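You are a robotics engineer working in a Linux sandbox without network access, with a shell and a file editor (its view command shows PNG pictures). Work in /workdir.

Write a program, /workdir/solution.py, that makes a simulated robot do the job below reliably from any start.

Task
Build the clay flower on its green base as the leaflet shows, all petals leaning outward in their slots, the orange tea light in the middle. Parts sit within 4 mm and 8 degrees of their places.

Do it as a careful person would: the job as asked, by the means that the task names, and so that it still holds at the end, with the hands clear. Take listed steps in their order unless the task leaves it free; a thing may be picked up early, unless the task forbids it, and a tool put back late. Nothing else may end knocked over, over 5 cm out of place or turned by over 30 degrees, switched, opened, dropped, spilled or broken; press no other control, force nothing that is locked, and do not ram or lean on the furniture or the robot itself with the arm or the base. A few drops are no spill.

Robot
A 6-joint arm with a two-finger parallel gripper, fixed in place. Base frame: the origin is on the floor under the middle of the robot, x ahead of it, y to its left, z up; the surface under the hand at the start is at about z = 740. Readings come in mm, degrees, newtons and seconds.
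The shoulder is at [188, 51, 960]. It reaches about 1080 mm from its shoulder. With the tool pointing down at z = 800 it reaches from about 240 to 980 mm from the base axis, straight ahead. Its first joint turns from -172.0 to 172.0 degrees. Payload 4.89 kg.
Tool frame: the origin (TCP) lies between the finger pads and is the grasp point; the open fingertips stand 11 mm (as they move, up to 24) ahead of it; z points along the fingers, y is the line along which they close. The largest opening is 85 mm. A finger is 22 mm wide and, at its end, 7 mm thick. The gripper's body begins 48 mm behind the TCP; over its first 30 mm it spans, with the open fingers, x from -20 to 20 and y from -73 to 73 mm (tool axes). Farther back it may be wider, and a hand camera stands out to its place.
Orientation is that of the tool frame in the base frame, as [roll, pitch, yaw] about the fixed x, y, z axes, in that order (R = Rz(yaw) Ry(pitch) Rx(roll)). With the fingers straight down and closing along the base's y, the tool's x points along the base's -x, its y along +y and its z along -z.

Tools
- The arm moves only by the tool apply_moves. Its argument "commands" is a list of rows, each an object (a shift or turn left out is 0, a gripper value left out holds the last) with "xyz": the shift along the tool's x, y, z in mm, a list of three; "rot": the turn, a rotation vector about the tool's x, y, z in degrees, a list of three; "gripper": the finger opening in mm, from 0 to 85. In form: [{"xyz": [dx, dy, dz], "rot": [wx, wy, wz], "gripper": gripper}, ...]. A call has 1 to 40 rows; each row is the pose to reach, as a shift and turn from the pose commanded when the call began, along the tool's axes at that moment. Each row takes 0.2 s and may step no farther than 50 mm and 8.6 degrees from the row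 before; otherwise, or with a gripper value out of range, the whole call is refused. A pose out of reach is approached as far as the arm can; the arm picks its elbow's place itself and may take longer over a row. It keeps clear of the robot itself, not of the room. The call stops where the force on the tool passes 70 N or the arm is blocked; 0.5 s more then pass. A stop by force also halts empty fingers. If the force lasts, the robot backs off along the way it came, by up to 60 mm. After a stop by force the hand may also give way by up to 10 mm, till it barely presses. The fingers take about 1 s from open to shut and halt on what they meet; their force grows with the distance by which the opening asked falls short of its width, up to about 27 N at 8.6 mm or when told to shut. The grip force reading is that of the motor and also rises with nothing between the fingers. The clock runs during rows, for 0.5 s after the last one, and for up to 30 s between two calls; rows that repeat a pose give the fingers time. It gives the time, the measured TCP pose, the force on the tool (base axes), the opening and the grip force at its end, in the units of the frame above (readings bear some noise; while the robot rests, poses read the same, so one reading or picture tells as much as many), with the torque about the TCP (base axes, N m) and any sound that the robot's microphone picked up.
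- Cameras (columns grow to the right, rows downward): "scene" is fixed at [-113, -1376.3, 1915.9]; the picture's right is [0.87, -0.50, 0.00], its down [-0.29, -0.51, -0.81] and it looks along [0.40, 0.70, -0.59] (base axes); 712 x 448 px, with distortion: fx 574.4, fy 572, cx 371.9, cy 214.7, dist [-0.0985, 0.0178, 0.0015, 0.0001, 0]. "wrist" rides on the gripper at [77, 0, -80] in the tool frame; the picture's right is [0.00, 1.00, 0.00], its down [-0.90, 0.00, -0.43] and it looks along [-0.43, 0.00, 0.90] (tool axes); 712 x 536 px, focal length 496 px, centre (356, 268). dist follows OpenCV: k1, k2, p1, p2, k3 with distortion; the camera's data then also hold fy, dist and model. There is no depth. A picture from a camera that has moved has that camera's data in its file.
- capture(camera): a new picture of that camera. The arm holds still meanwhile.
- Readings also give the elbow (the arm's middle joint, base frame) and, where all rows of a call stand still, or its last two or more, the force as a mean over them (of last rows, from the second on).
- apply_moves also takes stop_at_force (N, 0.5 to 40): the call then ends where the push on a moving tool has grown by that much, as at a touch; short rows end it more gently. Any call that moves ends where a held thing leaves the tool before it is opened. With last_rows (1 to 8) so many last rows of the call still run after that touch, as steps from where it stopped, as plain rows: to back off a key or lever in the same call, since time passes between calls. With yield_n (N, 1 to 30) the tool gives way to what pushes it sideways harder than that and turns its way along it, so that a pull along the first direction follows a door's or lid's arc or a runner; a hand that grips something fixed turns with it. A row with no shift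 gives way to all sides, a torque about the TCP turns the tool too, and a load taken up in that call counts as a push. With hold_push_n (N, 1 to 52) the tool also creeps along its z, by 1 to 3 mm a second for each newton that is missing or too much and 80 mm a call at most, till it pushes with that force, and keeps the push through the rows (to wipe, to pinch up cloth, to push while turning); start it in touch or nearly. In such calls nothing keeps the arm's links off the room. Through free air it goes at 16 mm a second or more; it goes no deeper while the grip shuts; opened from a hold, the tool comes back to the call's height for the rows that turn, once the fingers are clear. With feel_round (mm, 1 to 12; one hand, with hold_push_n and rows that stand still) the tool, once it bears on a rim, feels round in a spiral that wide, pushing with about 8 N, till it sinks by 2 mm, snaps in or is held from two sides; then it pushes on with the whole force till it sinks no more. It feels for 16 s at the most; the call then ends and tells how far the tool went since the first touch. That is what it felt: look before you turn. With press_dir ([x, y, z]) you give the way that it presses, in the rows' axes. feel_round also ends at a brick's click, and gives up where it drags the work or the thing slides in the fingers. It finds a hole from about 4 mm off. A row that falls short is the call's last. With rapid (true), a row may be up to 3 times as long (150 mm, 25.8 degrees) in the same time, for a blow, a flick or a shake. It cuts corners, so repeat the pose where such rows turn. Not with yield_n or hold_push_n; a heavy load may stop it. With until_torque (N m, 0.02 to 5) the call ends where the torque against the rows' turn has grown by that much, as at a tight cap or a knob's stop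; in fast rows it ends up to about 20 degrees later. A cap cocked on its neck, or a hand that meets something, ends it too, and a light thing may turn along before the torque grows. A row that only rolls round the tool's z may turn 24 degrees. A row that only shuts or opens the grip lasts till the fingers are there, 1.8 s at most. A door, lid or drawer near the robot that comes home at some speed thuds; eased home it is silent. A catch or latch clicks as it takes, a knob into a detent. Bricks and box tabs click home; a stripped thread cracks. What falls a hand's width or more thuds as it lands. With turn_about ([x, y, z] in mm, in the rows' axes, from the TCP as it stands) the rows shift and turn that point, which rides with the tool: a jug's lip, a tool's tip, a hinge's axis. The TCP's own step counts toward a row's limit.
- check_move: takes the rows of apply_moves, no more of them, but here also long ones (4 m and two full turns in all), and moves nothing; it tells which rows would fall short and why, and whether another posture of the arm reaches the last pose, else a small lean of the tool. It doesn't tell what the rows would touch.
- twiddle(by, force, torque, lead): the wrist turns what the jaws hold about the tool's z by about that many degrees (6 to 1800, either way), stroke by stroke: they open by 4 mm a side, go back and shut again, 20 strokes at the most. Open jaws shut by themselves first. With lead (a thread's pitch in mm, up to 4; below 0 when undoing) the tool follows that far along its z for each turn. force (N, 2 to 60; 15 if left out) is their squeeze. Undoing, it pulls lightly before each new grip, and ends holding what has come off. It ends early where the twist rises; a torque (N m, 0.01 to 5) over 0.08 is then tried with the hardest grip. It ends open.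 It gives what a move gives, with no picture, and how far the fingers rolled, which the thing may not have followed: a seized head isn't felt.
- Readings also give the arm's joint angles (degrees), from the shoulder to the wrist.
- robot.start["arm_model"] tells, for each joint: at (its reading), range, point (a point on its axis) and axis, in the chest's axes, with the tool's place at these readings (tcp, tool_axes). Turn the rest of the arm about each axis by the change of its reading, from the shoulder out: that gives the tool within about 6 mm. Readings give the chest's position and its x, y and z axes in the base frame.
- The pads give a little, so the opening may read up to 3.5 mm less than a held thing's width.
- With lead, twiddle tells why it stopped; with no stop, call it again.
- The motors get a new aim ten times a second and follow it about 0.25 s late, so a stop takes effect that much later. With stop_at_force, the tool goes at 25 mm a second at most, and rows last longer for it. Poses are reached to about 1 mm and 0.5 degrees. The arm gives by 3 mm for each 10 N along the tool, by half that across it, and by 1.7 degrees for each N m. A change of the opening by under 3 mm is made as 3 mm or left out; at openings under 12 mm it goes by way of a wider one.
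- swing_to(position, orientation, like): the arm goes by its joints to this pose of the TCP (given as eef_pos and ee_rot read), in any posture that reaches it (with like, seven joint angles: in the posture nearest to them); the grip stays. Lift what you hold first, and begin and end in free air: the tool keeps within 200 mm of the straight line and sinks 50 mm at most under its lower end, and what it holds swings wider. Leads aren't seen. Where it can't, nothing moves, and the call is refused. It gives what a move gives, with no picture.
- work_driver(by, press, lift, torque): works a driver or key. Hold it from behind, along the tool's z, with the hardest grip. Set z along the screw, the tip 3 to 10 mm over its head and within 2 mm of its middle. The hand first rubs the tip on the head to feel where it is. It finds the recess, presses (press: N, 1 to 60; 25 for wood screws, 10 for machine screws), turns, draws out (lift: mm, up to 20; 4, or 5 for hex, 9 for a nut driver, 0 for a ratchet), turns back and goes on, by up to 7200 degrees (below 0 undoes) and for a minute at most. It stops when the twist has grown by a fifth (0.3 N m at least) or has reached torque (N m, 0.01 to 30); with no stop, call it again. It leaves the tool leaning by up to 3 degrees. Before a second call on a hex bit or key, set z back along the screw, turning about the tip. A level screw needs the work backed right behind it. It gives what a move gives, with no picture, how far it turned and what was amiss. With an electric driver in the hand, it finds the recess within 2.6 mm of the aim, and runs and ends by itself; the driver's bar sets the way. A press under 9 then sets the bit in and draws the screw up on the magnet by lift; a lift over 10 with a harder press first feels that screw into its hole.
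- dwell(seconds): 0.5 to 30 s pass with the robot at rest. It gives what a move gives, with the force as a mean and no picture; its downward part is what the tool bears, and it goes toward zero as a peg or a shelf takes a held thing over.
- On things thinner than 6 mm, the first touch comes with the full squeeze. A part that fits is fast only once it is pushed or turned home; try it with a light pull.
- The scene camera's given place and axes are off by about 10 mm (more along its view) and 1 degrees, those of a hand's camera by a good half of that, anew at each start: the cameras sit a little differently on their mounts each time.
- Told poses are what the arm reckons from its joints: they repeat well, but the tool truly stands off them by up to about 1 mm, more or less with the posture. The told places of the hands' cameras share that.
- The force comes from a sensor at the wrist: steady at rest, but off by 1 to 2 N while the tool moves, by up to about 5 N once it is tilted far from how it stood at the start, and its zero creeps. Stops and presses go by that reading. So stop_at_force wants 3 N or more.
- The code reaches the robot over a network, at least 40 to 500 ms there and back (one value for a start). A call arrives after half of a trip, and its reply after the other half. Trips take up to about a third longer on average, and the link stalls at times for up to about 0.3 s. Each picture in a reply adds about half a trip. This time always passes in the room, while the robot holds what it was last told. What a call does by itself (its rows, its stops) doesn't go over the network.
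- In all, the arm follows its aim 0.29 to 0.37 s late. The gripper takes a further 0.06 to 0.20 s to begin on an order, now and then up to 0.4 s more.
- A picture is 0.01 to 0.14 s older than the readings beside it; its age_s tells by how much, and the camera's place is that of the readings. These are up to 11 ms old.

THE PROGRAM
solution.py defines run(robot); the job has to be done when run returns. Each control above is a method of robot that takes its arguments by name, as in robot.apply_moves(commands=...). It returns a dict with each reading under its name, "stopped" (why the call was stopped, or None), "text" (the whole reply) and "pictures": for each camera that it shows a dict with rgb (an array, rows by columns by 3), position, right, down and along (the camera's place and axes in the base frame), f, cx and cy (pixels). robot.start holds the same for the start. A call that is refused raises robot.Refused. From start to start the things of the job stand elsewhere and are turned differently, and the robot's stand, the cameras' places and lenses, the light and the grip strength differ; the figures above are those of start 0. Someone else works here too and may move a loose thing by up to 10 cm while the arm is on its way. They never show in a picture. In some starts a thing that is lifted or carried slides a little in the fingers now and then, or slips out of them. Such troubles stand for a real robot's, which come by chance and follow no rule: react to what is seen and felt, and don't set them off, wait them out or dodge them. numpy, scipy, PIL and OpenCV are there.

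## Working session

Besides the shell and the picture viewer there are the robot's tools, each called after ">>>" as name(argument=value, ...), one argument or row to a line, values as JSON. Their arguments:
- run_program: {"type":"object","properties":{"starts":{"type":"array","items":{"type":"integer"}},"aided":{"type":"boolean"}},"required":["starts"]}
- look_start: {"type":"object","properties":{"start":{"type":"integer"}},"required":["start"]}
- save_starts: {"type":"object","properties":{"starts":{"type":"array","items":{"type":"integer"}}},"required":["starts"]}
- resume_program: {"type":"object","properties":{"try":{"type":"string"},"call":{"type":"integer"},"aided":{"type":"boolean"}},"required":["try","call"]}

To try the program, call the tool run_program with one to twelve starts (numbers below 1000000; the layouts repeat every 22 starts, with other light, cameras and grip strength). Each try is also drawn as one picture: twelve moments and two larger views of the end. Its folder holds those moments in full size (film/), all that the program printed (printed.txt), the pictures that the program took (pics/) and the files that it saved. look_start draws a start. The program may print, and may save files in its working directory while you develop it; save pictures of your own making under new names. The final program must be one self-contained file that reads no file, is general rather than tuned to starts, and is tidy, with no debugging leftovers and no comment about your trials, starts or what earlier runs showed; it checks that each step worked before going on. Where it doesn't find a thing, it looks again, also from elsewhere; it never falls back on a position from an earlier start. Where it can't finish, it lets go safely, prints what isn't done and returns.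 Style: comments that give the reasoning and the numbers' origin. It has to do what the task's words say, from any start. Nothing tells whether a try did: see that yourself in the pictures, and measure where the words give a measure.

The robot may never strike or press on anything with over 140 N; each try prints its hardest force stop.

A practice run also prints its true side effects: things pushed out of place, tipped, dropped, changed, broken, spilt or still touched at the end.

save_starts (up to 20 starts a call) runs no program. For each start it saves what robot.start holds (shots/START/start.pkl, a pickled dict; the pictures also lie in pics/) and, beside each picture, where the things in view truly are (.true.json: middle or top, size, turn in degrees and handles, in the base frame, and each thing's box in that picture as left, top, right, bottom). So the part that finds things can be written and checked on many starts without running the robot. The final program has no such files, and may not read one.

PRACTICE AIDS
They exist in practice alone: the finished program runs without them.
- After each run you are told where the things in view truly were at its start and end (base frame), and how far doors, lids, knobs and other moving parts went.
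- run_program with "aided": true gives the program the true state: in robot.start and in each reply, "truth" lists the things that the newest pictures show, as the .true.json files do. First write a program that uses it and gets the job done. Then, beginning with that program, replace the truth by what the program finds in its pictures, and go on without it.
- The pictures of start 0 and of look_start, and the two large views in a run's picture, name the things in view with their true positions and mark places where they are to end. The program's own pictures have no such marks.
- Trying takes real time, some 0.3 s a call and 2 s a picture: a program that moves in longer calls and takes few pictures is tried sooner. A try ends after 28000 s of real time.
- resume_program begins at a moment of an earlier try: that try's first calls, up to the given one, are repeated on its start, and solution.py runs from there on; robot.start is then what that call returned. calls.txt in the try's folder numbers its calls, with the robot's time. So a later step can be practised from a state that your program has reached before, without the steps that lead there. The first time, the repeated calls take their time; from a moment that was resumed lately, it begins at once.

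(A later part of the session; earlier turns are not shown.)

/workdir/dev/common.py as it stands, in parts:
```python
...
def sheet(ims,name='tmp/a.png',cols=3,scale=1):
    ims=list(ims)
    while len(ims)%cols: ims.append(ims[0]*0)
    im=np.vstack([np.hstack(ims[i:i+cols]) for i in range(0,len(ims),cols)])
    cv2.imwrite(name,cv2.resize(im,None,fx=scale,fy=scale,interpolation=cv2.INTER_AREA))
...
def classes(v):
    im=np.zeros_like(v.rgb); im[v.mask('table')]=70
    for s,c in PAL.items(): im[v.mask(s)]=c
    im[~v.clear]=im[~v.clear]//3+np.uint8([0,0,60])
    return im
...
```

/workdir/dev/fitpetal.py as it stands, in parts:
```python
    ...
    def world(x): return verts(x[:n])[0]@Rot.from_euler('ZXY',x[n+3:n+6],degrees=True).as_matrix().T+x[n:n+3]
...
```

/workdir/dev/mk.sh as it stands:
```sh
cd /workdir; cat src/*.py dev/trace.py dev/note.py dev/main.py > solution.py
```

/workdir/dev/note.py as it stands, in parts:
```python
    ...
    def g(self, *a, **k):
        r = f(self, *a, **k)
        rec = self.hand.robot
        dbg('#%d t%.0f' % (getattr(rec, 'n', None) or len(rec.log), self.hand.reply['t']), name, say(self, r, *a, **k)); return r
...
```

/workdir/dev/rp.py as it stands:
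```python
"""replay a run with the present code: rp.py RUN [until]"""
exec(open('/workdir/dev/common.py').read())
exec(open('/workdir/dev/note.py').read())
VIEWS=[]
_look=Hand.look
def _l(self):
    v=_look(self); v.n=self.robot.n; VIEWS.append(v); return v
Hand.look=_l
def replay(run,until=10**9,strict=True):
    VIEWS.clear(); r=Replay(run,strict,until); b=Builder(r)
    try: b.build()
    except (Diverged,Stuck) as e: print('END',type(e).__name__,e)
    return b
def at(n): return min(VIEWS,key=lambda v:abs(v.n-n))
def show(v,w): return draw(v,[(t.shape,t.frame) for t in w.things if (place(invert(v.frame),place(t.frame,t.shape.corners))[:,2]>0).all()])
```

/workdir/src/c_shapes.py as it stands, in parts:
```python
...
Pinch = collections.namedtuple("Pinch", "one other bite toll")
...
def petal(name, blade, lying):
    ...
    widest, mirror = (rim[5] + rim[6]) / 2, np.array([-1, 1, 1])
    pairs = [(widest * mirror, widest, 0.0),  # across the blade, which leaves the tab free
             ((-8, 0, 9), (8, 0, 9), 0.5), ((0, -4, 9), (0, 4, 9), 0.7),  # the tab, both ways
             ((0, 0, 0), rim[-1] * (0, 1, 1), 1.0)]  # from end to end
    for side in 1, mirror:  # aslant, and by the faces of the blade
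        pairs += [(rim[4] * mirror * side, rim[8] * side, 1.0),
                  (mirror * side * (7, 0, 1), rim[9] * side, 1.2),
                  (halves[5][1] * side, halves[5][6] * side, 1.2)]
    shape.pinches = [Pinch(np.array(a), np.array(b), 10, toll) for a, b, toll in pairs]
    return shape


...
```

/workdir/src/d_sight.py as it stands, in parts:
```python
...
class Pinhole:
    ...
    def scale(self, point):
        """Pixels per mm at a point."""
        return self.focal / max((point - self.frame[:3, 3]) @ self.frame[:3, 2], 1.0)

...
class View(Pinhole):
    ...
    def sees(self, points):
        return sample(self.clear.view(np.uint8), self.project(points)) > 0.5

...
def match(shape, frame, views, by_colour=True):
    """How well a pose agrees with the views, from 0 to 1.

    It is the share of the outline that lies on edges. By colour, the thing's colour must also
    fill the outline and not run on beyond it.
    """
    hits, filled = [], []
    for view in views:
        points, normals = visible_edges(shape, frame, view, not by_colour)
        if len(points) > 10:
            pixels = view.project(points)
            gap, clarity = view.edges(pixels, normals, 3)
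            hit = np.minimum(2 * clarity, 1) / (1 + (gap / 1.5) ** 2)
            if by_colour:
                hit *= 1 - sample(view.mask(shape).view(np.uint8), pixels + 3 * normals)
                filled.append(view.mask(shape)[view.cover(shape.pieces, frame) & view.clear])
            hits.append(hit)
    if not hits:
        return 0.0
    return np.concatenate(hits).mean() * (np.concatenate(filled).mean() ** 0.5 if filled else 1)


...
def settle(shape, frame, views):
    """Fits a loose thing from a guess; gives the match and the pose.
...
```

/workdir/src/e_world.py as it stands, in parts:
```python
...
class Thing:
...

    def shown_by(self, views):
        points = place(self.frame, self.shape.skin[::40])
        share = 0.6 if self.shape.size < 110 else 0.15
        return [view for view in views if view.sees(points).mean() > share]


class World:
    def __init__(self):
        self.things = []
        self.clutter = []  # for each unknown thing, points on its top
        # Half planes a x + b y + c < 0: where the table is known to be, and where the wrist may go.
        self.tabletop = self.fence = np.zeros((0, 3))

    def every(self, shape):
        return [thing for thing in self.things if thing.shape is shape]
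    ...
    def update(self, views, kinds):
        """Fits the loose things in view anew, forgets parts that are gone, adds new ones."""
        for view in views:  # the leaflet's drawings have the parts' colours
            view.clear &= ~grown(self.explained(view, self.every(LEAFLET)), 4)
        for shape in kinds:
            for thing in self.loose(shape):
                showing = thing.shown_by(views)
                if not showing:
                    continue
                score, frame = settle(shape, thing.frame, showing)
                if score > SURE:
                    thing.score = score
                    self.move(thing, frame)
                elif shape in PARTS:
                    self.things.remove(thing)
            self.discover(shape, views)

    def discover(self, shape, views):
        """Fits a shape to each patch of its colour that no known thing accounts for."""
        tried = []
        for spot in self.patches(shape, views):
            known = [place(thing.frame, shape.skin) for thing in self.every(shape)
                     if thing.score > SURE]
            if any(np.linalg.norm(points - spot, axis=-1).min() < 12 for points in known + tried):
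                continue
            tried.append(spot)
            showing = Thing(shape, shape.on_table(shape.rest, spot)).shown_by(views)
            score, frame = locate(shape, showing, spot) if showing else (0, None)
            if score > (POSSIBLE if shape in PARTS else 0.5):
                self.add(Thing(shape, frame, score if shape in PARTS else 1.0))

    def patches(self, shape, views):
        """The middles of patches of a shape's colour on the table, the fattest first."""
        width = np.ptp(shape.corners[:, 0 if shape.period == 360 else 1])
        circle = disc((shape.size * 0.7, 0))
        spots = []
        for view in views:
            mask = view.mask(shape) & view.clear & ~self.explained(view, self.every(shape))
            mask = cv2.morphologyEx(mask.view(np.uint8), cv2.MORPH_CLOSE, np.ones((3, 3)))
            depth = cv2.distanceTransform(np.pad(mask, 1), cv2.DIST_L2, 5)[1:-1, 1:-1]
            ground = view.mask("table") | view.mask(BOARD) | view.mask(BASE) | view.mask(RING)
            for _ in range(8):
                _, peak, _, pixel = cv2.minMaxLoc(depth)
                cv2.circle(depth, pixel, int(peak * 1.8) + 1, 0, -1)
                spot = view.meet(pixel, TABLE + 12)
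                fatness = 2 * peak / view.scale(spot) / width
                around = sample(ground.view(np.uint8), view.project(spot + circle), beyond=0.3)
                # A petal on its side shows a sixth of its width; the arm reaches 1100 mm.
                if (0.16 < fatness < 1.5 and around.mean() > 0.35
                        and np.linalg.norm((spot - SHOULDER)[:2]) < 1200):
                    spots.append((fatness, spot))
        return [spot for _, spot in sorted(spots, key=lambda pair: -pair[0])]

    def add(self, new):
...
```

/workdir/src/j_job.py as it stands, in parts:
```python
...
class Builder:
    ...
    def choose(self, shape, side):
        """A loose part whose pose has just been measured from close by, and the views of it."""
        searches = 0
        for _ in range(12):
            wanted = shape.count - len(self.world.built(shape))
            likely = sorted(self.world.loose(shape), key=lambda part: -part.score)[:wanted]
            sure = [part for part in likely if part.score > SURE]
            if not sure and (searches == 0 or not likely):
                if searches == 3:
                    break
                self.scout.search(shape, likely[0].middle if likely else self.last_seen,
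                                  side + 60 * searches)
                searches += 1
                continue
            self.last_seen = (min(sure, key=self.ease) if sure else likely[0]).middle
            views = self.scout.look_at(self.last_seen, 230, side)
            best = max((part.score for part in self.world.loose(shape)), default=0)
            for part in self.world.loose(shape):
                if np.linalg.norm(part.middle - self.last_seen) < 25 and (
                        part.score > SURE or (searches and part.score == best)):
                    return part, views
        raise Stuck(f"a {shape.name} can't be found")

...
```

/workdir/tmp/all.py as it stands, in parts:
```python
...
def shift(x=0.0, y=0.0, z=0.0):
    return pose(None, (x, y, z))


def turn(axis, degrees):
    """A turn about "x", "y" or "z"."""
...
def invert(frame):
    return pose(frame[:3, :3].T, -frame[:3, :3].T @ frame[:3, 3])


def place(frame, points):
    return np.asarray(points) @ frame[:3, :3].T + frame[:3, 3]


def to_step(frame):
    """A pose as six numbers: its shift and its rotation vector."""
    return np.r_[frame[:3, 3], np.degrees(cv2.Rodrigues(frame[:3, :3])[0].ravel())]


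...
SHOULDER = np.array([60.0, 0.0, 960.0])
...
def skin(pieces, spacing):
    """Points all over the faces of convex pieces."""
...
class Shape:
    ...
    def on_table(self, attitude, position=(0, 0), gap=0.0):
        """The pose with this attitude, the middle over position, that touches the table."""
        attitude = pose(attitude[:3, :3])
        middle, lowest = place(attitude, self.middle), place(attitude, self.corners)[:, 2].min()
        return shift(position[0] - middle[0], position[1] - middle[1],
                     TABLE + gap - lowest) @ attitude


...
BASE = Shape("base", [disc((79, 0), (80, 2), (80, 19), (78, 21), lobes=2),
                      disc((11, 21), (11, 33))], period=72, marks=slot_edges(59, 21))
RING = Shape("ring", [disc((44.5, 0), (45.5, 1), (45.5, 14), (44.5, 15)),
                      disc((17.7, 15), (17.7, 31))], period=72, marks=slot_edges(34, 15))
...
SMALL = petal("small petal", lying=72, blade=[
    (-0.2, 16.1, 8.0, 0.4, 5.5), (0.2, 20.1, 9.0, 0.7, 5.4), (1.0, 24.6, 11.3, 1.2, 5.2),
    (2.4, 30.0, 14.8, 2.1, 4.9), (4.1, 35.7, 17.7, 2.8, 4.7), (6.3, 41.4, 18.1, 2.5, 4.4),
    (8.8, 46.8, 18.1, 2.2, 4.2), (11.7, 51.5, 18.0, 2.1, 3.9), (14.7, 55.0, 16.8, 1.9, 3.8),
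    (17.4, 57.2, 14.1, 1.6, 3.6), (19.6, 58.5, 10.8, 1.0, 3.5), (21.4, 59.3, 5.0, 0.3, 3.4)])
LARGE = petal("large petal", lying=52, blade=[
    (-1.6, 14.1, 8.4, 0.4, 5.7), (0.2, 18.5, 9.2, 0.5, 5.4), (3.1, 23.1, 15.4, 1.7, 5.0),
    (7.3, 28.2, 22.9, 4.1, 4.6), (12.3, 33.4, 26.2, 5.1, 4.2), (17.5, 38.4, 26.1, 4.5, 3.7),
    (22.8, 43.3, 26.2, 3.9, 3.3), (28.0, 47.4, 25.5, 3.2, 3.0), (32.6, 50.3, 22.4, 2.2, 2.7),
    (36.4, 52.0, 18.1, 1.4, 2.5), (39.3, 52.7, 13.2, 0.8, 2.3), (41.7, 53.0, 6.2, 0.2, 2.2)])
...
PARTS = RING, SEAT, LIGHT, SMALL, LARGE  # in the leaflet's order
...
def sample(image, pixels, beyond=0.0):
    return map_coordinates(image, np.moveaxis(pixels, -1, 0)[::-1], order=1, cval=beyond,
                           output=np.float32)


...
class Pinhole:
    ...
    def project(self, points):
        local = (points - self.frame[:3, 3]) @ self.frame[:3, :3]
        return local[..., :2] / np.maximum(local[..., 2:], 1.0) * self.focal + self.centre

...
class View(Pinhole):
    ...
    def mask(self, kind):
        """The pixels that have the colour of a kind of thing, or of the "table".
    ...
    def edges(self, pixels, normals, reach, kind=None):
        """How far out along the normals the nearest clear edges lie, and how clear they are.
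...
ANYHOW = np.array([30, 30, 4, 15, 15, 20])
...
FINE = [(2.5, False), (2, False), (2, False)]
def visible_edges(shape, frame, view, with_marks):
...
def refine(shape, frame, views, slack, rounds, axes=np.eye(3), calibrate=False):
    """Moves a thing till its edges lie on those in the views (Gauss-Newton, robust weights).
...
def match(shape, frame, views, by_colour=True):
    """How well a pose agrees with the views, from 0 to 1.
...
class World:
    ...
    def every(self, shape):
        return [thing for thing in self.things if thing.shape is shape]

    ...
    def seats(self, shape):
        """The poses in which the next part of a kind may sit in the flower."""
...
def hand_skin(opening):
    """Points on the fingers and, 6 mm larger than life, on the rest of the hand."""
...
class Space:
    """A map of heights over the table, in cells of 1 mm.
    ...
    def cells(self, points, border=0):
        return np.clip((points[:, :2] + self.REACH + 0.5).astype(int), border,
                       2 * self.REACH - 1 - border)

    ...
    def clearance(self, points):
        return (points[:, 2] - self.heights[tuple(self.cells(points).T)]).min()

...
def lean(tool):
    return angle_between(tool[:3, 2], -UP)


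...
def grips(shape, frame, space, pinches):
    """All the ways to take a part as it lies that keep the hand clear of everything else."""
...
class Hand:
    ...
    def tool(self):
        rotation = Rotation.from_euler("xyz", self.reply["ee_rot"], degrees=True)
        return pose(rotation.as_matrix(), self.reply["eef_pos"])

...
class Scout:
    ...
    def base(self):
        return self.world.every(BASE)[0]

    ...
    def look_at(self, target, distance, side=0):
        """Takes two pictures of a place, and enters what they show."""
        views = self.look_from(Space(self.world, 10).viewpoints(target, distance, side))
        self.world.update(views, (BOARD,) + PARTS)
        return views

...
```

View /workdir/tmp/a.png

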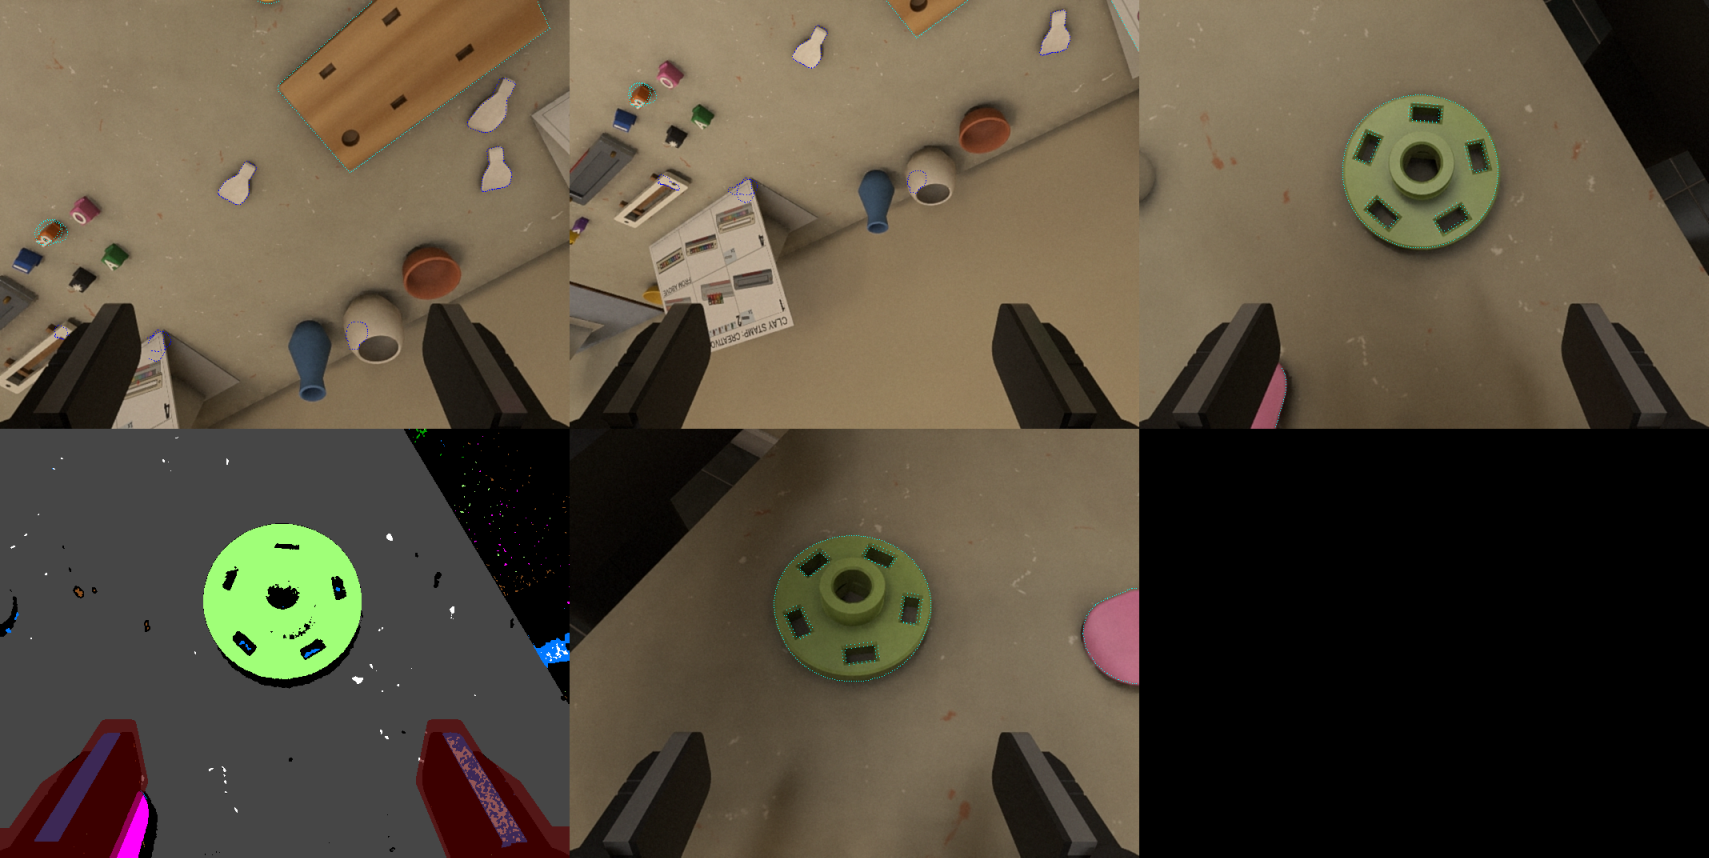

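```bash
cd /workdir; cat > dev/t9.py <<'E'
exec(open('dev/rp.py').read())
b=replay('014_start0',93)
r=b.world.every(RING)[0]; ims=[]
for v in VIEWS[-2:]:
    p,n=visible_edges(RING,r.frame,v,False); px=v.project(p); g,c=v.edges(px,n,3); g2,c2=v.edges(px,n,3,RING)
    ang=np.degrees(np.arctan2(n[:,1],n[:,0]))
    for a in range(-180,180,45):
        k=(ang>=a)&(ang<a+45); print(a,'rgb gap %.2f cl %.2f | mask gap %.2f cl %.2f | beyond %.2f'%(g[k].mean(),c[k].mean(),g2[k].mean(),c2[k].mean(),sample(v.mask(RING).view(np.uint8),px+3*n)[k].mean()))
    u=v.project(r.middle).astype(int); im=cv2.resize(np.clip(v.rgb[u[1]-125:u[1]+125,u[0]-125:u[0]+125,::-1]*1.6,0,255).astype(np.uint8),None,fx=3,fy=3,interpolation=cv2.INTER_CUBIC)
    for x in ((px-u+125+.5)*3).astype(int): cv2.circle(im,tuple(x),1,(255,0,255),-1)
    ims.append(im)
sheet(ims,cols=2)
f=refine(RING,r.frame,VIEWS[-2:],ANYHOW,FINE*2); print(to_step(invert(r.frame)@f),match(RING,f,VIEWS[-2:]))
E
python3 dev/t9.py | tail -18
```

```text
END Diverged 93
-180 rgb gap -0.01 cl 0.96 | mask gap 1.01 cl 0.99 | beyond 0.00
-135 rgb gap -0.04 cl 0.87 | mask gap 0.61 cl 0.99 | beyond 0.00
-90 rgb gap -0.27 cl 0.77 | mask gap 0.34 cl 0.99 | beyond 0.00
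-45 rgb gap 0.04 cl 0.87 | mask gap 1.02 cl 0.99 | beyond 0.00
0 rgb gap 0.68 cl 0.94 | mask gap 0.71 cl 0.99 | beyond 0.00
45 rgb gap 1.09 cl 0.68 | mask gap -0.57 cl 0.85 | beyond 0.00
90 rgb gap 0.80 cl 0.63 | mask gap 0.07 cl 0.98 | beyond 0.00
135 rgb gap 1.07 cl 0.93 | mask gap 1.38 cl 0.99 | beyond 0.00
-180 rgb gap -1.75 cl 0.45 | mask gap -0.52 cl 0.99 | beyond 0.00
-135 rgb gap -1.53 cl 0.73 | mask gap -0.51 cl 1.00 | beyond 0.00
-90 rgb gap -0.71 cl 0.92 | mask gap 0.74 cl 0.99 | beyond 0.00
-45 rgb gap -0.12 cl 0.91 | mask gap 0.44 cl 0.61 | beyond 0.26
0 rgb gap 0.48 cl 1.00 | mask gap -2.50 cl 0.00 | beyond 1.00
45 rgb gap -0.55 cl 1.00 | mask gap -2.50 cl 0.00 | beyond 0.83
90 rgb gap 1.11 cl 1.00 | mask gap 1.62 cl 0.85 | beyond 0.12
135 rgb gap 0.16 cl 0.83 | mask gap 0.76 cl 1.00 | beyond 0.00
[-0.35  0.56 -1.04  0.11  0.23 -0.15] 0.6031937624945134
```

View /workdir/tmp/a.png

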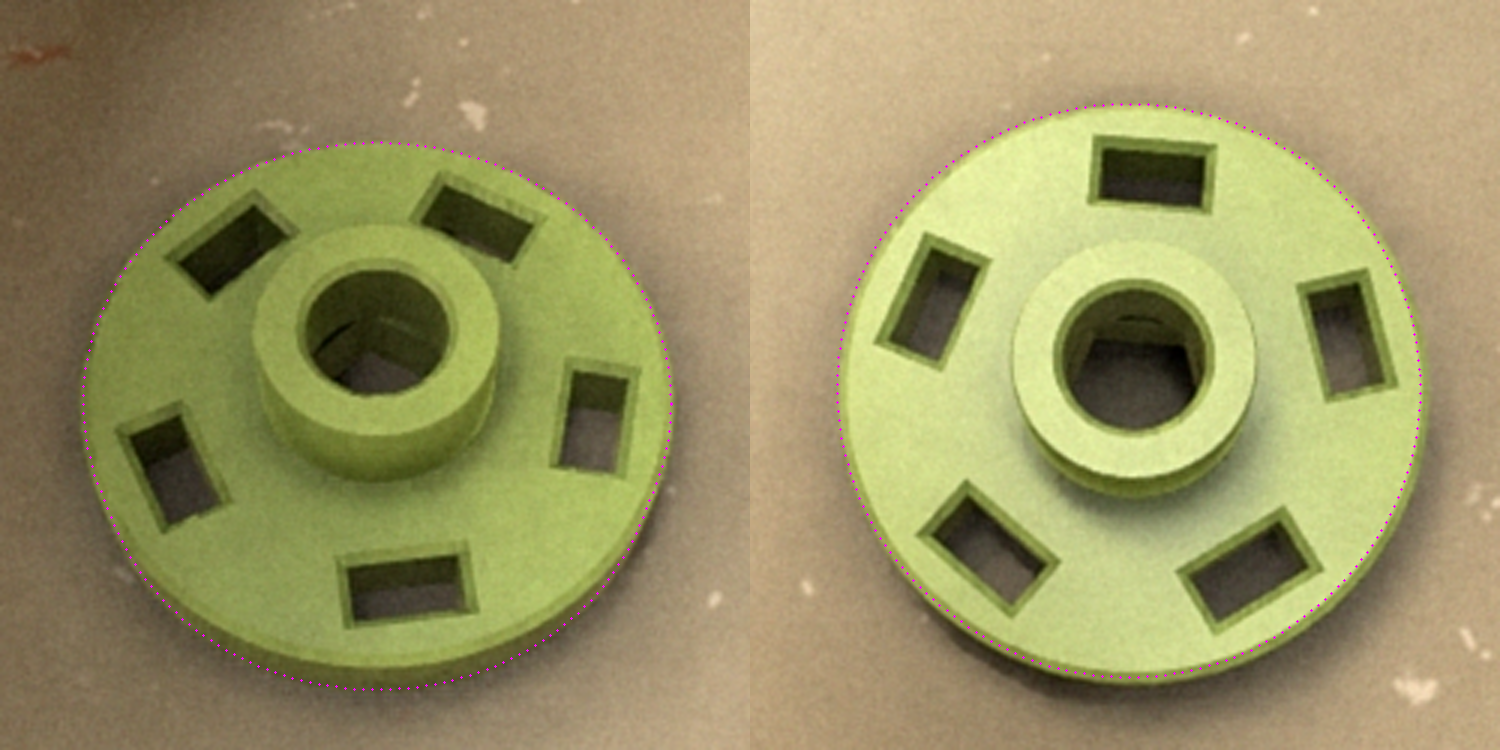

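```bash
cd /workdir; python3 - <<'E'
p='src/d_sight.py'; s=open(p).read()
s=s.replace('''            pixels = view.project(points)
            gap, clarity = view.edges(pixels, normals, 3)
''','''            # The told place of the camera errs by about 1 mm, differently in each posture.
            pixels, play = view.project(points), min(1.5 * view.scale(points[0]), 4)
            gap, clarity = view.edges(pixels, normals, round(play) + 1)
            pull = normals.T * clarity
            pixels += np.linalg.solve(pull @ normals + np.eye(2), pull @ gap)
            gap, clarity = view.edges(pixels, normals, 3)
''')
open(p,'w').write(s)
p='src/e_world.py'; s=open(p).read()
old=s[s.index("    def shown_by"):s.index("class World")]
new='''    def shown_by(self, views, share=0.6):
        """The views that show this share of a part, or a quarter as much of a large thing."""
        points = place(self.frame, self.shape.skin[::40])
        share = share if self.shape in PARTS else share / 4
        return [view for view in views if view.sees(points).mean() > share]


'''
s=s.replace(old,new)
s=s.replace('''                showing = thing.shown_by(views)
                if not showing:
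                    continue
                score, frame = settle(shape, thing.frame, showing)
''','''                if not thing.shown_by(views, 0.9):
                    continue
                score, frame = settle(shape, thing.frame, thing.shown_by(views))
''')
s=s.replace('''                self.add(Thing(shape, frame, score if shape in PARTS else 1.0))
''','''                new = Thing(shape, frame, score if shape in PARTS else 1.0)
                if not new.shown_by(views, 0.9):  # a piece of an outline fits too many things
                    new.score = min(score, 0.5)
                self.add(new)
''')
s=s.replace("np.linalg.norm((spot - SHOULDER)[:2]) < 1200","np.linalg.norm((spot - SHOULDER)[:2]) < 1130")
open(p,'w').write(s)
p='src/j_job.py'; s=open(p).read()
s=s.replace('''            self.last_seen = (min(sure, key=self.ease) if sure else likely[0]).middle
            views = self.scout.look_at(self.last_seen, 230, side)
''','''            chosen = min(sure, key=self.ease) if len(sure) > 1 else likely[0]
            self.last_seen = chosen.middle
            views = self.scout.look_at(chosen.middle, 230, side)
            if chosen in self.world.things and not chosen.shown_by(views, 0.9):
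                self.world.things.remove(chosen)  # out of reach, so not a part of this job
''')
open(p,'w').write(s)
E
sh dev/mk.sh
```

```text
(no output)
```

>>> run_program(
  starts=[0],
  aided=true,
)

```text
start 0: the program ran to its end; ended at 733 s after 413 calls; force stops 0; side effects: none; picture: runs/015_start0/film.png
truly, at the start (base frame, mm): clay flower base middle [678.0, -95.0, 756.0], turned 122.0 degrees; clay petal ring middle [322.0, 12.0, 755.0], turned 112.0 degrees; clay candle seat middle [506.0, -411.0, 751.0], turned 147.0 degrees; orange tea light middle [486.0, -71.0, 747.0], turned -178.0 degrees; large clay petal middle [521.0, 373.0, 743.0], turned -50.0 degrees; large clay petal middle [627.0, 70.0, 754.0], turned -15.0 degrees; large clay petal middle [804.0, 331.0, 743.0], turned 99.0 degrees; large clay petal middle [477.0, 87.0, 743.0], turned 141.0 degrees; large clay petal middle [768.0, 67.0, 743.0], turned -175.0 degrees; small clay petal middle [860.0, -334.0, 744.0], turned -116.0 degrees; small clay petal middle [778.0, -299.0, 744.0], turned -151.0 degrees; small clay petal middle [560.0, -259.0, 744.0], turned -68.0 degrees; small clay petal middle [658.0, -600.0, 744.0], turned -163.0 degrees; small clay petal middle [402.0, -276.0, 744.0], turned 64.0 degrees
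truly, at the end (base frame, mm): clay flower base middle [678.0, -95.0, 756.0], turned 122.0 degrees; clay petal ring middle [679.0, -95.0, 776.0], turned 122.0 degrees; clay candle seat middle [679.0, -95.0, 793.0], turned 168.0 degrees; orange tea light middle [679.0, -96.0, 805.0], turned 170.0 degrees; large clay petal middle [521.0, 373.0, 743.0], turned -50.0 degrees; large clay petal middle [627.0, 70.0, 754.0], turned -15.0 degrees; large clay petal middle [804.0, 331.0, 743.0], turned 99.0 degrees; large clay petal middle [477.0, 87.0, 743.0], turned 141.0 degrees; large clay petal middle [768.0, 67.0, 743.0], turned -175.0 degrees; small clay petal middle [662.0, -136.0, 791.0], turned 157.0 degrees; small clay petal middle [713.0, -124.0, 791.0], turned -130.0 degrees; small clay petal middle [668.0, -51.0, 791.0], turned 14.0 degrees; small clay petal middle [658.0, -600.0, 744.0], turned -163.0 degrees; small clay petal middle [419.0, -270.0, 744.0], turned 60.0 degrees; small petal drying board middle [663.0, -348.0, 750.0], turned -90.0 degrees
Not done: a small petal won't go into its place
```

```bash
cd /workdir; sed -i 's/; the commanded pose now.*//; s/the force on the tool changed by as much as was asked/touch/' runs/015_start0/dbg.txt; grep -v "touch" runs/015_start0/dbg.txt | cut -c1-220
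```

```text
#62 t112 survey ([1, 0, 1, 1, 5, 5, 2, 1], 'calib', [-0.1, -3.4, -2.4, -0.4, 0.4, -0.2], 'unsure', [('ring', [323.0, 13.0], 0.5), ('tea light', [547.0, -844.0], 0.55), ('tea light', [535.0, -847.0], 0.53), ('small petal'
#68 t124 search ('ring', array([323.16,  12.77, 755.5 ]))
#74 t135 choose ('ring', [323.0, 11.0, 756.0], 'tilt', '0', 'score 0.69')
#80 t149 take True toll 0.0 cost 0.30 lean 15 cam 0.3 width 35.4/35.6 open 55
   held fit: d [ 1.22 -0.13 -1.  ] rot [-0.13  0.86  0.21] edge 0.58>0.89 col 0.39>0.85 w 35.6
   support base [ 0.18 -0.03 -0.02] edge 0.94
   insert True [ 0.86 -0.47 -0.11] [0.3, -0.2, -0.3]
#89 t164 build_in True
#94 t172 choose ('candle seat', [507.0, -413.0, 751.0], 'tilt', '0', 'score 0.80')
#100 t187 take True toll 0.0 cost 0.25 lean 0 cam 0.0 width 47.0/46.8 open 67
   held fit: d [ 0.31  0.14 -0.55] rot [ 0.24  0.93 -0.01] edge 0.95>0.99 col 0.81>0.83 w 46.8
   support base [-0.03  0.13  0.02] edge 0.92
   insert True [ 0.04 -0.35  0.09] [-0.3, 0.2, 0.7]
#109 t202 build_in True
#115 t209 choose ('tea light', [486.0, -71.0, 748.0], 'tilt', '0', 'score 0.94')
#122 t226 take True toll 0.0 cost 0.31 lean 0 cam 0.0 width 38.0/38.5 open 58
   held fit: d [-0.84 -0.23  0.37] rot [ 0.24 -0.73 -0.01] edge 0.71>0.73 col 0.70>0.72 w 38.5
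   support base [-0.36 -0.07  0.  ] edge 0.91
   insert True [ 0.43 -0.1   0.49] [0.3, 0.4, 0.7]
#131 t240 build_in True
#136 t247 choose ('small petal', [779.0, -299.0, 744.0], 'tilt', '73', 'score 0.82')
#142 t262 take True toll 0.0 cost 0.41 lean 25 cam 0.4 width 36.2/35.6 open 56
#148 t273 set_down ([510.0, -360.0, 744.0], 'off rest 1')
#154 t282 choose ('small petal', [509.0, -360.0, 744.0], 'tilt', '72', 'score 0.88')
#160 t294 take True toll 0.0 cost 0.62 lean 40 cam 0.6 width 36.2/36.0 open 56
   held fit: d [-0.55 -0.18  0.21] rot [-0.18 -0.1   0.3 ] edge 0.82>0.87 col 0.31>0.33 w 36.0
   support ring [-0.01  0.38 -0.08] edge 0.66
   insert True [ 0.28  0.37 -0.16] [-0.9, -0.2, 2.7]
#169 t310 build_in True
#174 t316 choose ('small petal', [560.0, -259.0, 744.0], 'tilt', '72', 'score 0.71')
#181 t329 take True toll 0.0 cost 2.71 lean 45 cam 0.7 width 36.2/36.0 open 46
   held fit: d [-1.04 -0.46  0.63] rot [-0.52  0.49 -0.43] edge 0.78>0.83 col 0.27>0.29 w 36.0
   support ring [-0.74 -0.87  0.01] edge 0.81
   insert True [ 0.36 -0.03  0.18] [0.0, 1.8, 0.7]
#190 t345 build_in True
#197 t357 choose ('small petal', [859.0, -334.0, 744.0], 'tilt', '72', 'score 0.78')
#203 t373 take True toll 1.0 cost 2.66 lean 36 cam -0.6 width 41.5/41.8 open 61
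#209 t384 set_down ([510.0, -330.0, 745.0], 'off rest 0')
#216 t394 choose ('small petal', [510.0, -331.0, 744.0], 'tilt', '72', 'score 0.85')
#223 t408 take True toll 0.0 cost 2.49 lean 60 cam 0.9 width 36.2/36.0 open 56
   held fit: d [-0.63  0.01 -0.27] rot [ 0.16 -1.13 -0.19] edge 0.80>0.88 col 0.10>0.12 w 36.0
   support ring [-0.5   0.26 -0.42] edge 0.59
   insert True [ 0.15 -0.75 -0.23] [-0.5, 0.6, 0.6]
#232 t424 build_in True
#238 t434 choose ('small petal', [402.0, -277.0, 744.0], 'tilt', '72', 'score 0.89')
#244 t444 take True toll 0.0 cost 0.24 lean 0 cam -0.0 width 36.2/35.6 open 56
#250 t454 set_down ([419.0, -270.0, 744.0], 'off rest 1')
#256 t463 choose ('small petal', [419.0, -270.0, 744.0], 'tilt', '72', 'score 0.83')
#262 t475 take True toll 0.0 cost 0.24 lean 0 cam 0.0 width 36.2/36.0 open 56
#268 t485 set_down ([419.0, -270.0, 744.0], 'off rest 0')
#274 t494 choose ('small petal', [419.0, -270.0, 744.0], 'tilt', '72', 'score 0.86')
#280 t506 take True toll 0.5 cost 2.09 lean 0 cam 0.0 width 16.0/15.8 open 36
#286 t516 set_down ([419.0, -270.0, 744.0], 'off rest 0')
#292 t523 choose ('small petal', [417.0, -269.0, 744.0], 'tilt', '72', 'score 0.88')
#298 t535 take True toll 1.0 cost 2.15 lean 7 cam -0.0 width 41.5/41.0 open 61
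#304 t546 set_down ([420.0, -270.0, 744.0], 'off rest 0')
#310 t554 choose ('small petal', [420.0, -271.0, 744.0], 'tilt', '72', 'score 0.86')
#316 t565 take True toll 1.0 cost 2.20 lean 7 cam -0.0 width 41.5/41.8 open 61
#322 t577 set_down ([419.0, -269.0, 744.0], 'off rest 0')
#328 t586 choose ('small petal', [420.0, -270.0, 744.0], 'tilt', '72', 'score 0.85')
#334 t598 take True toll 0.0 cost 0.25 lean 0 cam 0.0 width 36.2/35.6 open 56
#340 t608 set_down ([421.0, -270.0, 744.0], 'off rest 1')
#345 t614 choose ('small petal', [421.0, -270.0, 744.0], 'tilt', '72', 'score 0.90')
#351 t626 take True toll 0.5 cost 2.09 lean 0 cam 0.0 width 16.0/15.8 open 36
#357 t635 set_down ([419.0, -270.0, 744.0], 'off rest 1')
#363 t643 choose ('small petal', [418.0, -269.0, 744.0], 'tilt', '72', 'score 0.88')
#369 t656 take True toll 1.0 cost 2.15 lean 7 cam 0.0 width 41.5/41.0 open 61
#375 t667 set_down ([420.0, -271.0, 744.0], 'off rest 1')
#382 t677 choose ('small petal', [420.0, -272.0, 744.0], 'tilt', '72', 'score 0.87')
#388 t691 take True toll 1.0 cost 2.20 lean 7 cam 0.0 width 41.5/41.8 open 61
#394 t702 set_down ([420.0, -270.0, 744.0], 'off rest 0')
#401 t710 choose ('small petal', [421.0, -270.0, 744.0], 'tilt', '72', 'score 0.84')
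#407 t722 take True toll 0.0 cost 0.25 lean 0 cam 0.0 width 36.2/35.6 open 56
#413 t733 set_down ([420.0, -270.0, 744.0], 'off rest 0')
```

```bash
cd /workdir; cat > dev/p2.py <<'E'
exec(open('dev/common.py').read())
def flower(shape):
    w=World(); base=Thing(BASE,shift(600,0,740)@turn('z',-90)); w.things.append(base)
    for k in PARTS[:PARTS.index(shape)+1]:
        for i in range(k.count-(k is shape)):
            S=w.seats(k); f=S[-1]
            if k in (SMALL,LARGE): f=f@shift(z=6)@turn('x',-5)@shift(z=-6)
            t=Thing(k,f); t.seat=invert(base.frame)@f; w.things.append(t)
    return w
for shape in SMALL,LARGE:
    w=flower(shape); seat=w.seats(shape)[0]; SP=[Space(w,m) for m in (1,2,3,4,5,6)]; bare=Space(World(),2)
    f=shape.on_table(turn('z',0)@shape.rest,(600,0))
    for bite in (10,6):
      print(shape.name,'bite',bite)
      for g in grips(shape,f,bare,[shape.pinches[0]._replace(bite=bite)]):
        T=seat@invert(g.held); phi=np.degrees(np.arctan2(g.held[2,1],-g.held[2,2]))
        if not -5<phi<60: continue
        m=lambda o:sum(s.clearance(place(T,hand_skin(round(o))))>0.5 for s in SP)
        pts=place(T,hand_skin(round(g.width+7))); d=pts[:,2]-SP[1].heights[tuple(SP[1].cells(pts).T)]; worst=hand_skin(round(g.width+7))[d.argmin()]
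        print('  pick lean %.0f cam %+.1f phi %.0f  margin shut %d open4 %d open7 %d'%(lean(g.tool),g.tool[2,0],phi,m(g.width),m(g.width+4),m(g.width+7)),worst.round(), d.min().round(1))
E
python3 dev/p2.py
```

```text
small petal bite 10
  pick lean 45 cam -0.7 phi 27  margin shut 3 open4 1 open7 0 [-11.  29.  22.] -7.0
  pick lean 40 cam -0.6 phi 32  margin shut 3 open4 1 open7 0 [-11. -29.  22.] -6.8
  pick lean 35 cam -0.6 phi 37  margin shut 2 open4 1 open7 0 [-11. -29.  19.] -6.4
  pick lean 30 cam -0.5 phi 42  margin shut 0 open4 0 open7 0 [-11. -29.  19.] -8.1
  pick lean 25 cam -0.4 phi 47  margin shut 0 open4 0 open7 0 [-14.  52. -16.] -7.6
  pick lean 20 cam -0.3 phi 52  margin shut 0 open4 0 open7 0 [-14.  52. -16.] -10.3
  pick lean 15 cam -0.3 phi 57  margin shut 0 open4 0 open7 0 [-14. -52. -16.] -11.8
  pick lean 15 cam +0.3 phi 57  margin shut 0 open4 0 open7 0 [ 14.  52. -16.] -11.8
  pick lean 20 cam +0.3 phi 52  margin shut 0 open4 0 open7 0 [ 14. -52. -16.] -10.3
  pick lean 25 cam +0.4 phi 47  margin shut 0 open4 0 open7 0 [ 11. -29.  16.] -9.3
  pick lean 30 cam +0.5 phi 42  margin shut 0 open4 0 open7 0 [11. 29. 19.] -8.1
  pick lean 35 cam +0.6 phi 37  margin shut 2 open4 1 open7 0 [11. 29. 19.] -6.4
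  pick lean 40 cam +0.6 phi 32  margin shut 3 open4 1 open7 0 [11. 29. 22.] -6.8
  pick lean 45 cam +0.7 phi 27  margin shut 3 open4 1 open7 0 [ 11. -29.  22.] -7.0
  pick lean 50 cam +0.8 phi 22  margin shut 3 open4 1 open7 0 [ 11. -29.  22.] -5.2
  pick lean 55 cam +0.8 phi 17  margin shut 3 open4 1 open7 0 [ 11. -29.  22.] -3.4
  pick lean 60 cam +0.9 phi 12  margin shut 3 open4 2 open7 1 [ 10. -29.  22.] -1.2
small petal bite 6
  pick lean 45 cam -0.7 phi 27  margin shut 3 open4 1 open7 0 [-10.  29.  22.] -5.5
  pick lean 40 cam -0.6 phi 32  margin shut 3 open4 1 open7 0 [-11.  29.  22.] -7.9
  pick lean 35 cam -0.6 phi 37  margin shut 1 open4 1 open7 0 [-11. -29.  22.] -9.5
  pick lean 30 cam -0.5 phi 42  margin shut 0 open4 0 open7 0 [-11. -29.  22.] -10.6
  pick lean 25 cam -0.4 phi 47  margin shut 0 open4 0 open7 0 [-11.  29.  19.] -10.3
  pick lean 20 cam -0.3 phi 52  margin shut 0 open4 0 open7 0 [-11. -29.  19.] -8.7
  pick lean 15 cam -0.3 phi 57  margin shut 0 open4 0 open7 0 [-14. -52. -16.] -10.2
  pick lean 15 cam +0.3 phi 57  margin shut 0 open4 0 open7 0 [ 14. -52. -16.] -10.2
  pick lean 20 cam +0.3 phi 52  margin shut 0 open4 0 open7 0 [11. 29. 19.] -8.7
  pick lean 25 cam +0.4 phi 47  margin shut 0 open4 0 open7 0 [ 11. -29.  19.] -10.3
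  pick lean 30 cam +0.5 phi 42  margin shut 0 open4 0 open7 0 [ 11. -29.  22.] -10.6
  pick lean 35 cam +0.6 phi 37  margin shut 1 open4 1 open7 0 [11. 29. 22.] -9.5
  pick lean 40 cam +0.6 phi 32  margin shut 3 open4 1 open7 0 [ 11. -29.  22.] -7.9
  pick lean 45 cam +0.7 phi 27  margin shut 3 open4 1 open7 0 [ 10. -29.  22.] -5.5
  pick lean 50 cam +0.8 phi 22  margin shut 3 open4 1 open7 0 [ 10. -29.  22.] -3.8
  pick lean 55 cam +0.8 phi 17  margin shut 3 open4 1 open7 1 [  8. -29.  22.] -1.7
  pick lean 60 cam +0.9 phi 12  margin shut 4 open4 3 open7 1 [  8. -29.  22.] -0.1
large petal bite 10
  pick lean 45 cam -0.7 phi 7  margin shut 3 open4 4 open7 5 [-14. -32. -31.] 12.7
  pick lean 40 cam -0.6 phi 12  margin shut 0 open4 0 open7 0 [-14.  32. -19.] -1.6
  pick lean 35 cam -0.6 phi 17  margin shut 0 open4 0 open7 0 [-11. -30. -10.] -10.9
  pick lean 30 cam -0.5 phi 22  margin shut 0 open4 0 open7 0 [-11. -30.  -6.] -17.2
  pick lean 25 cam -0.4 phi 27  margin shut 0 open4 0 open7 0 [-11. -30.  -4.] -22.2
  pick lean 20 cam -0.3 phi 32  margin shut 0 open4 0 open7 0 [-11. -30.  -4.] -24.0
  pick lean 15 cam -0.3 phi 37  margin shut 0 open4 0 open7 0 [-11. -30.  -6.] -23.3
  pick lean 10 cam -0.2 phi 42  margin shut 0 open4 0 open7 0 [-11. -30.  -9.] -23.6
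  pick lean 5 cam -0.1 phi 47  margin shut 0 open4 0 open7 0 [-11. -30. -10.] -23.7
  pick lean 0 cam +0.0 phi 52  margin shut 0 open4 0 open7 0 [-11. -30. -10.] -24.6
  pick lean 5 cam +0.1 phi 57  margin shut 0 open4 0 open7 0 [-11.  30. -11.] -24.9
  pick lean 5 cam -0.1 phi 57  margin shut 0 open4 0 open7 0 [102. -14. -75.] -64.7
  pick lean 0 cam +0.0 phi 52  margin shut 0 open4 0 open7 0 [102. -14. -70.] -57.8
  pick lean 5 cam +0.1 phi 47  margin shut 0 open4 0 open7 0 [102.  10. -70.] -49.0
  pick lean 10 cam +0.2 phi 42  margin shut 0 open4 0 open7 0 [102. -10. -70.] -39.3
  pick lean 15 cam +0.3 phi 37  margin shut 0 open4 0 open7 0 [102.  -4. -70.] -28.6
  pick lean 20 cam +0.3 phi 32  margin shut 0 open4 0 open7 0 [ 11. -30.  -4.] -24.0
  pick lean 25 cam +0.4 phi 27  margin shut 0 open4 0 open7 0 [11. 30. -4.] -22.7
  pick lean 30 cam +0.5 phi 22  margin shut 0 open4 0 open7 0 [11. 30. -7.] -17.3
  pick lean 35 cam +0.6 phi 17  margin shut 0 open4 0 open7 0 [ 11.  30. -10.] -10.9
  pick lean 40 cam +0.6 phi 12  margin shut 0 open4 0 open7 0 [ 14. -32. -19.] -1.6
  pick lean 45 cam +0.7 phi 7  margin shut 3 open4 4 open7 5 [ 14.  32. -29.] 11.1
  pick lean 50 cam +0.8 phi 2  margin shut 6 open4 6 open7 6 [ 20. -34. -35.] 19.1
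  pick lean 55 cam +0.8 phi -3  margin shut 6 open4 6 open7 6 [ 0. 30. 19.] 25.8
large petal bite 6
  pick lean 45 cam -0.7 phi 7  margin shut 1 open4 2 open7 2 [-14.  32. -19.] 3.3
  pick lean 40 cam -0.6 phi 12  margin shut 0 open4 0 open7 0 [-11. -30.  -6.] -9.7
  pick lean 35 cam -0.6 phi 17  margin shut 0 open4 0 open7 0 [-11. -30.   1.] -19.4
  pick lean 30 cam -0.5 phi 22  margin shut 0 open4 0 open7 0 [-11. -30.   4.] -24.1
  pick lean 25 cam -0.4 phi 27  margin shut 0 open4 0 open7 0 [-11. -30.   4.] -26.5
  pick lean 20 cam -0.3 phi 32  margin shut 0 open4 0 open7 0 [-11. -30.   1.] -25.9
  pick lean 15 cam -0.3 phi 37  margin shut 0 open4 0 open7 0 [-11. -30.  -1.] -24.9
  pick lean 10 cam -0.2 phi 42  margin shut 0 open4 0 open7 0 [-11. -30.  -4.] -24.9
  pick lean 5 cam -0.1 phi 47  margin shut 0 open4 0 open7 0 [-11. -30.  -4.] -24.6
  pick lean 0 cam +0.0 phi 52  margin shut 0 open4 0 open7 0 [-11.  30.  -6.] -24.7
  pick lean 5 cam +0.1 phi 57  margin shut 0 open4 0 open7 0 [-11. -30.  -6.] -23.9
  pick lean 5 cam -0.1 phi 57  margin shut 0 open4 0 open7 0 [102. -14. -70.] -64.1
  pick lean 0 cam +0.0 phi 52  margin shut 0 open4 0 open7 0 [102.  10. -70.] -56.5
  pick lean 5 cam +0.1 phi 47  margin shut 0 open4 0 open7 0 [102. -10. -70.] -47.3
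  pick lean 10 cam +0.2 phi 42  margin shut 0 open4 0 open7 0 [102.  -4. -70.] -37.0
  pick lean 15 cam +0.3 phi 37  margin shut 0 open4 0 open7 0 [102.  -4. -70.] -26.2
  pick lean 20 cam +0.3 phi 32  margin shut 0 open4 0 open7 0 [11. 30.  1.] -26.0
  pick lean 25 cam +0.4 phi 27  margin shut 0 open4 0 open7 0 [11. 30.  4.] -27.0
  pick lean 30 cam +0.5 phi 22  margin shut 0 open4 0 open7 0 [ 11. -30.   4.] -24.1
  pick lean 35 cam +0.6 phi 17  margin shut 0 open4 0 open7 0 [11. 30.  1.] -19.6
  pick lean 40 cam +0.6 phi 12  margin shut 0 open4 0 open7 0 [11. 30. -4.] -11.6
  pick lean 45 cam +0.7 phi 7  margin shut 1 open4 2 open7 2 [ 14. -34. -19.] 3.3
  pick lean 50 cam +0.8 phi 2  margin shut 4 open4 5 open7 5 [ 20.  38. -35.] 21.6
  pick lean 55 cam +0.8 phi -3  margin shut 5 open4 6 open7 6 [ 20.  27. -35.] 24.3
```

```bash
cd /workdir; python3 - <<'E'
p='src/c_shapes.py'; s=open(p).read()
s=s.replace("    shape.pinches = [Pinch(np","    shape.rim=rim\n    shape.pinches = [Pinch(np")
open(p,'w').write(s)
s=open('dev/p2.py').read()
s=s[:s.index("    for bite in")]+'''    for idx in (5.5,6,6.5,7):
      p=np.array([np.interp(idx,range(12),shape.rim[:,k]) for k in range(3)]); print(shape.name,idx,p,end=': ')
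      for g in grips(shape,f,bare,[Pinch(p*(-1,1,1),p,10,0)]):
        T=seat@invert(g.held); phi=np.degrees(np.arctan2(g.held[2,1],-g.held[2,2]))
        if not -15<phi<50: continue
        m=lambda o:sum(s.clearance(place(T,hand_skin(round(o))))>0.5 for s in SP)
        if m(g.width): print('%+.0f:%d/%d'%(lean(g.tool)*np.sign(g.tool[2,0]),m(g.width),m(g.width+5)),end=' ')
      print()
'''
s=s.replace("(1,2,3,4,5,6)","range(1,10)")
open('dev/p2.py','w').write(s)
E
python3 dev/p2.py;  sed -i '/shape.rim=rim/d' src/c_shapes.py
```

```text
small petal 5.5 [18.1   5.43 45.11]: -45:3/1 -40:3/1 -35:2/0 +35:2/0 +40:3/1 +45:3/1 +50:3/1 +55:3/1 +60:3/1 
small petal 6 [18.1   6.86 47.84]: -45:4/2 -40:3/2 -35:4/1 -30:1/1 +30:1/1 +35:4/1 +40:3/2 +45:4/2 +50:4/2 +55:5/2 +60:4/3 
small petal 6.5 [18.05  8.43 50.28]: -45:5/3 -40:5/3 -35:4/3 -30:4/1 -25:1/0 +25:1/0 +30:3/1 +35:4/3 +40:5/3 +45:5/3 +50:5/3 +55:6/4 +60:6/4 
small petal 7 [18.   10.   52.73]: -45:6/4 -40:6/4 -35:6/4 -30:5/3 -25:4/2 +25:4/2 +30:6/3 +35:6/4 +40:6/4 +45:6/4 +50:7/5 +55:7/6 +60:8/6 
large petal 5.5 [26.15 17.34 43.97]: -45:3/4 +45:3/4 +50:7/8 +55:8/9 +60:8/9 
large petal 6 [26.2  20.26 46.26]: -45:7/8 -40:2/3 +40:2/3 +45:7/8 +50:9/9 +55:9/9 +60:9/9 
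large petal 6.5 [25.85 23.2  48.13]: -45:9/9 -40:7/8 -35:2/2 +35:2/2 +40:7/8 +45:9/9 +50:9/9 +55:9/9 +60:9/9 
large petal 7 [25.5  26.14 50.  ]: -45:9/9 -40:9/9 -35:6/8 -30:1/2 +30:2/2 +35:6/8 +40:9/9 +45:9/9 +50:9/9 +55:9/9 +60:9/9 
```

```bash
cd /workdir; cat > dev/t9.py <<'E'
exec(open('dev/rp.py').read())
b=replay('015_start0',233)
print([v.n for v in VIEWS][-22:])
ims=[]
for n in 157,164,169,227,232,219:
    v=at(n); ims+=[v.rgb[...,::-1],classes(v)]
sheet(ims,cols=4,scale=.62)
E
python3 dev/t9.py | tail -1
```

```text
[131, 134, 136, 139, 151, 154, 157, 164, 169, 172, 174, 178, 185, 190, 193, 197, 200, 213, 216, 220, 227, 232]
```

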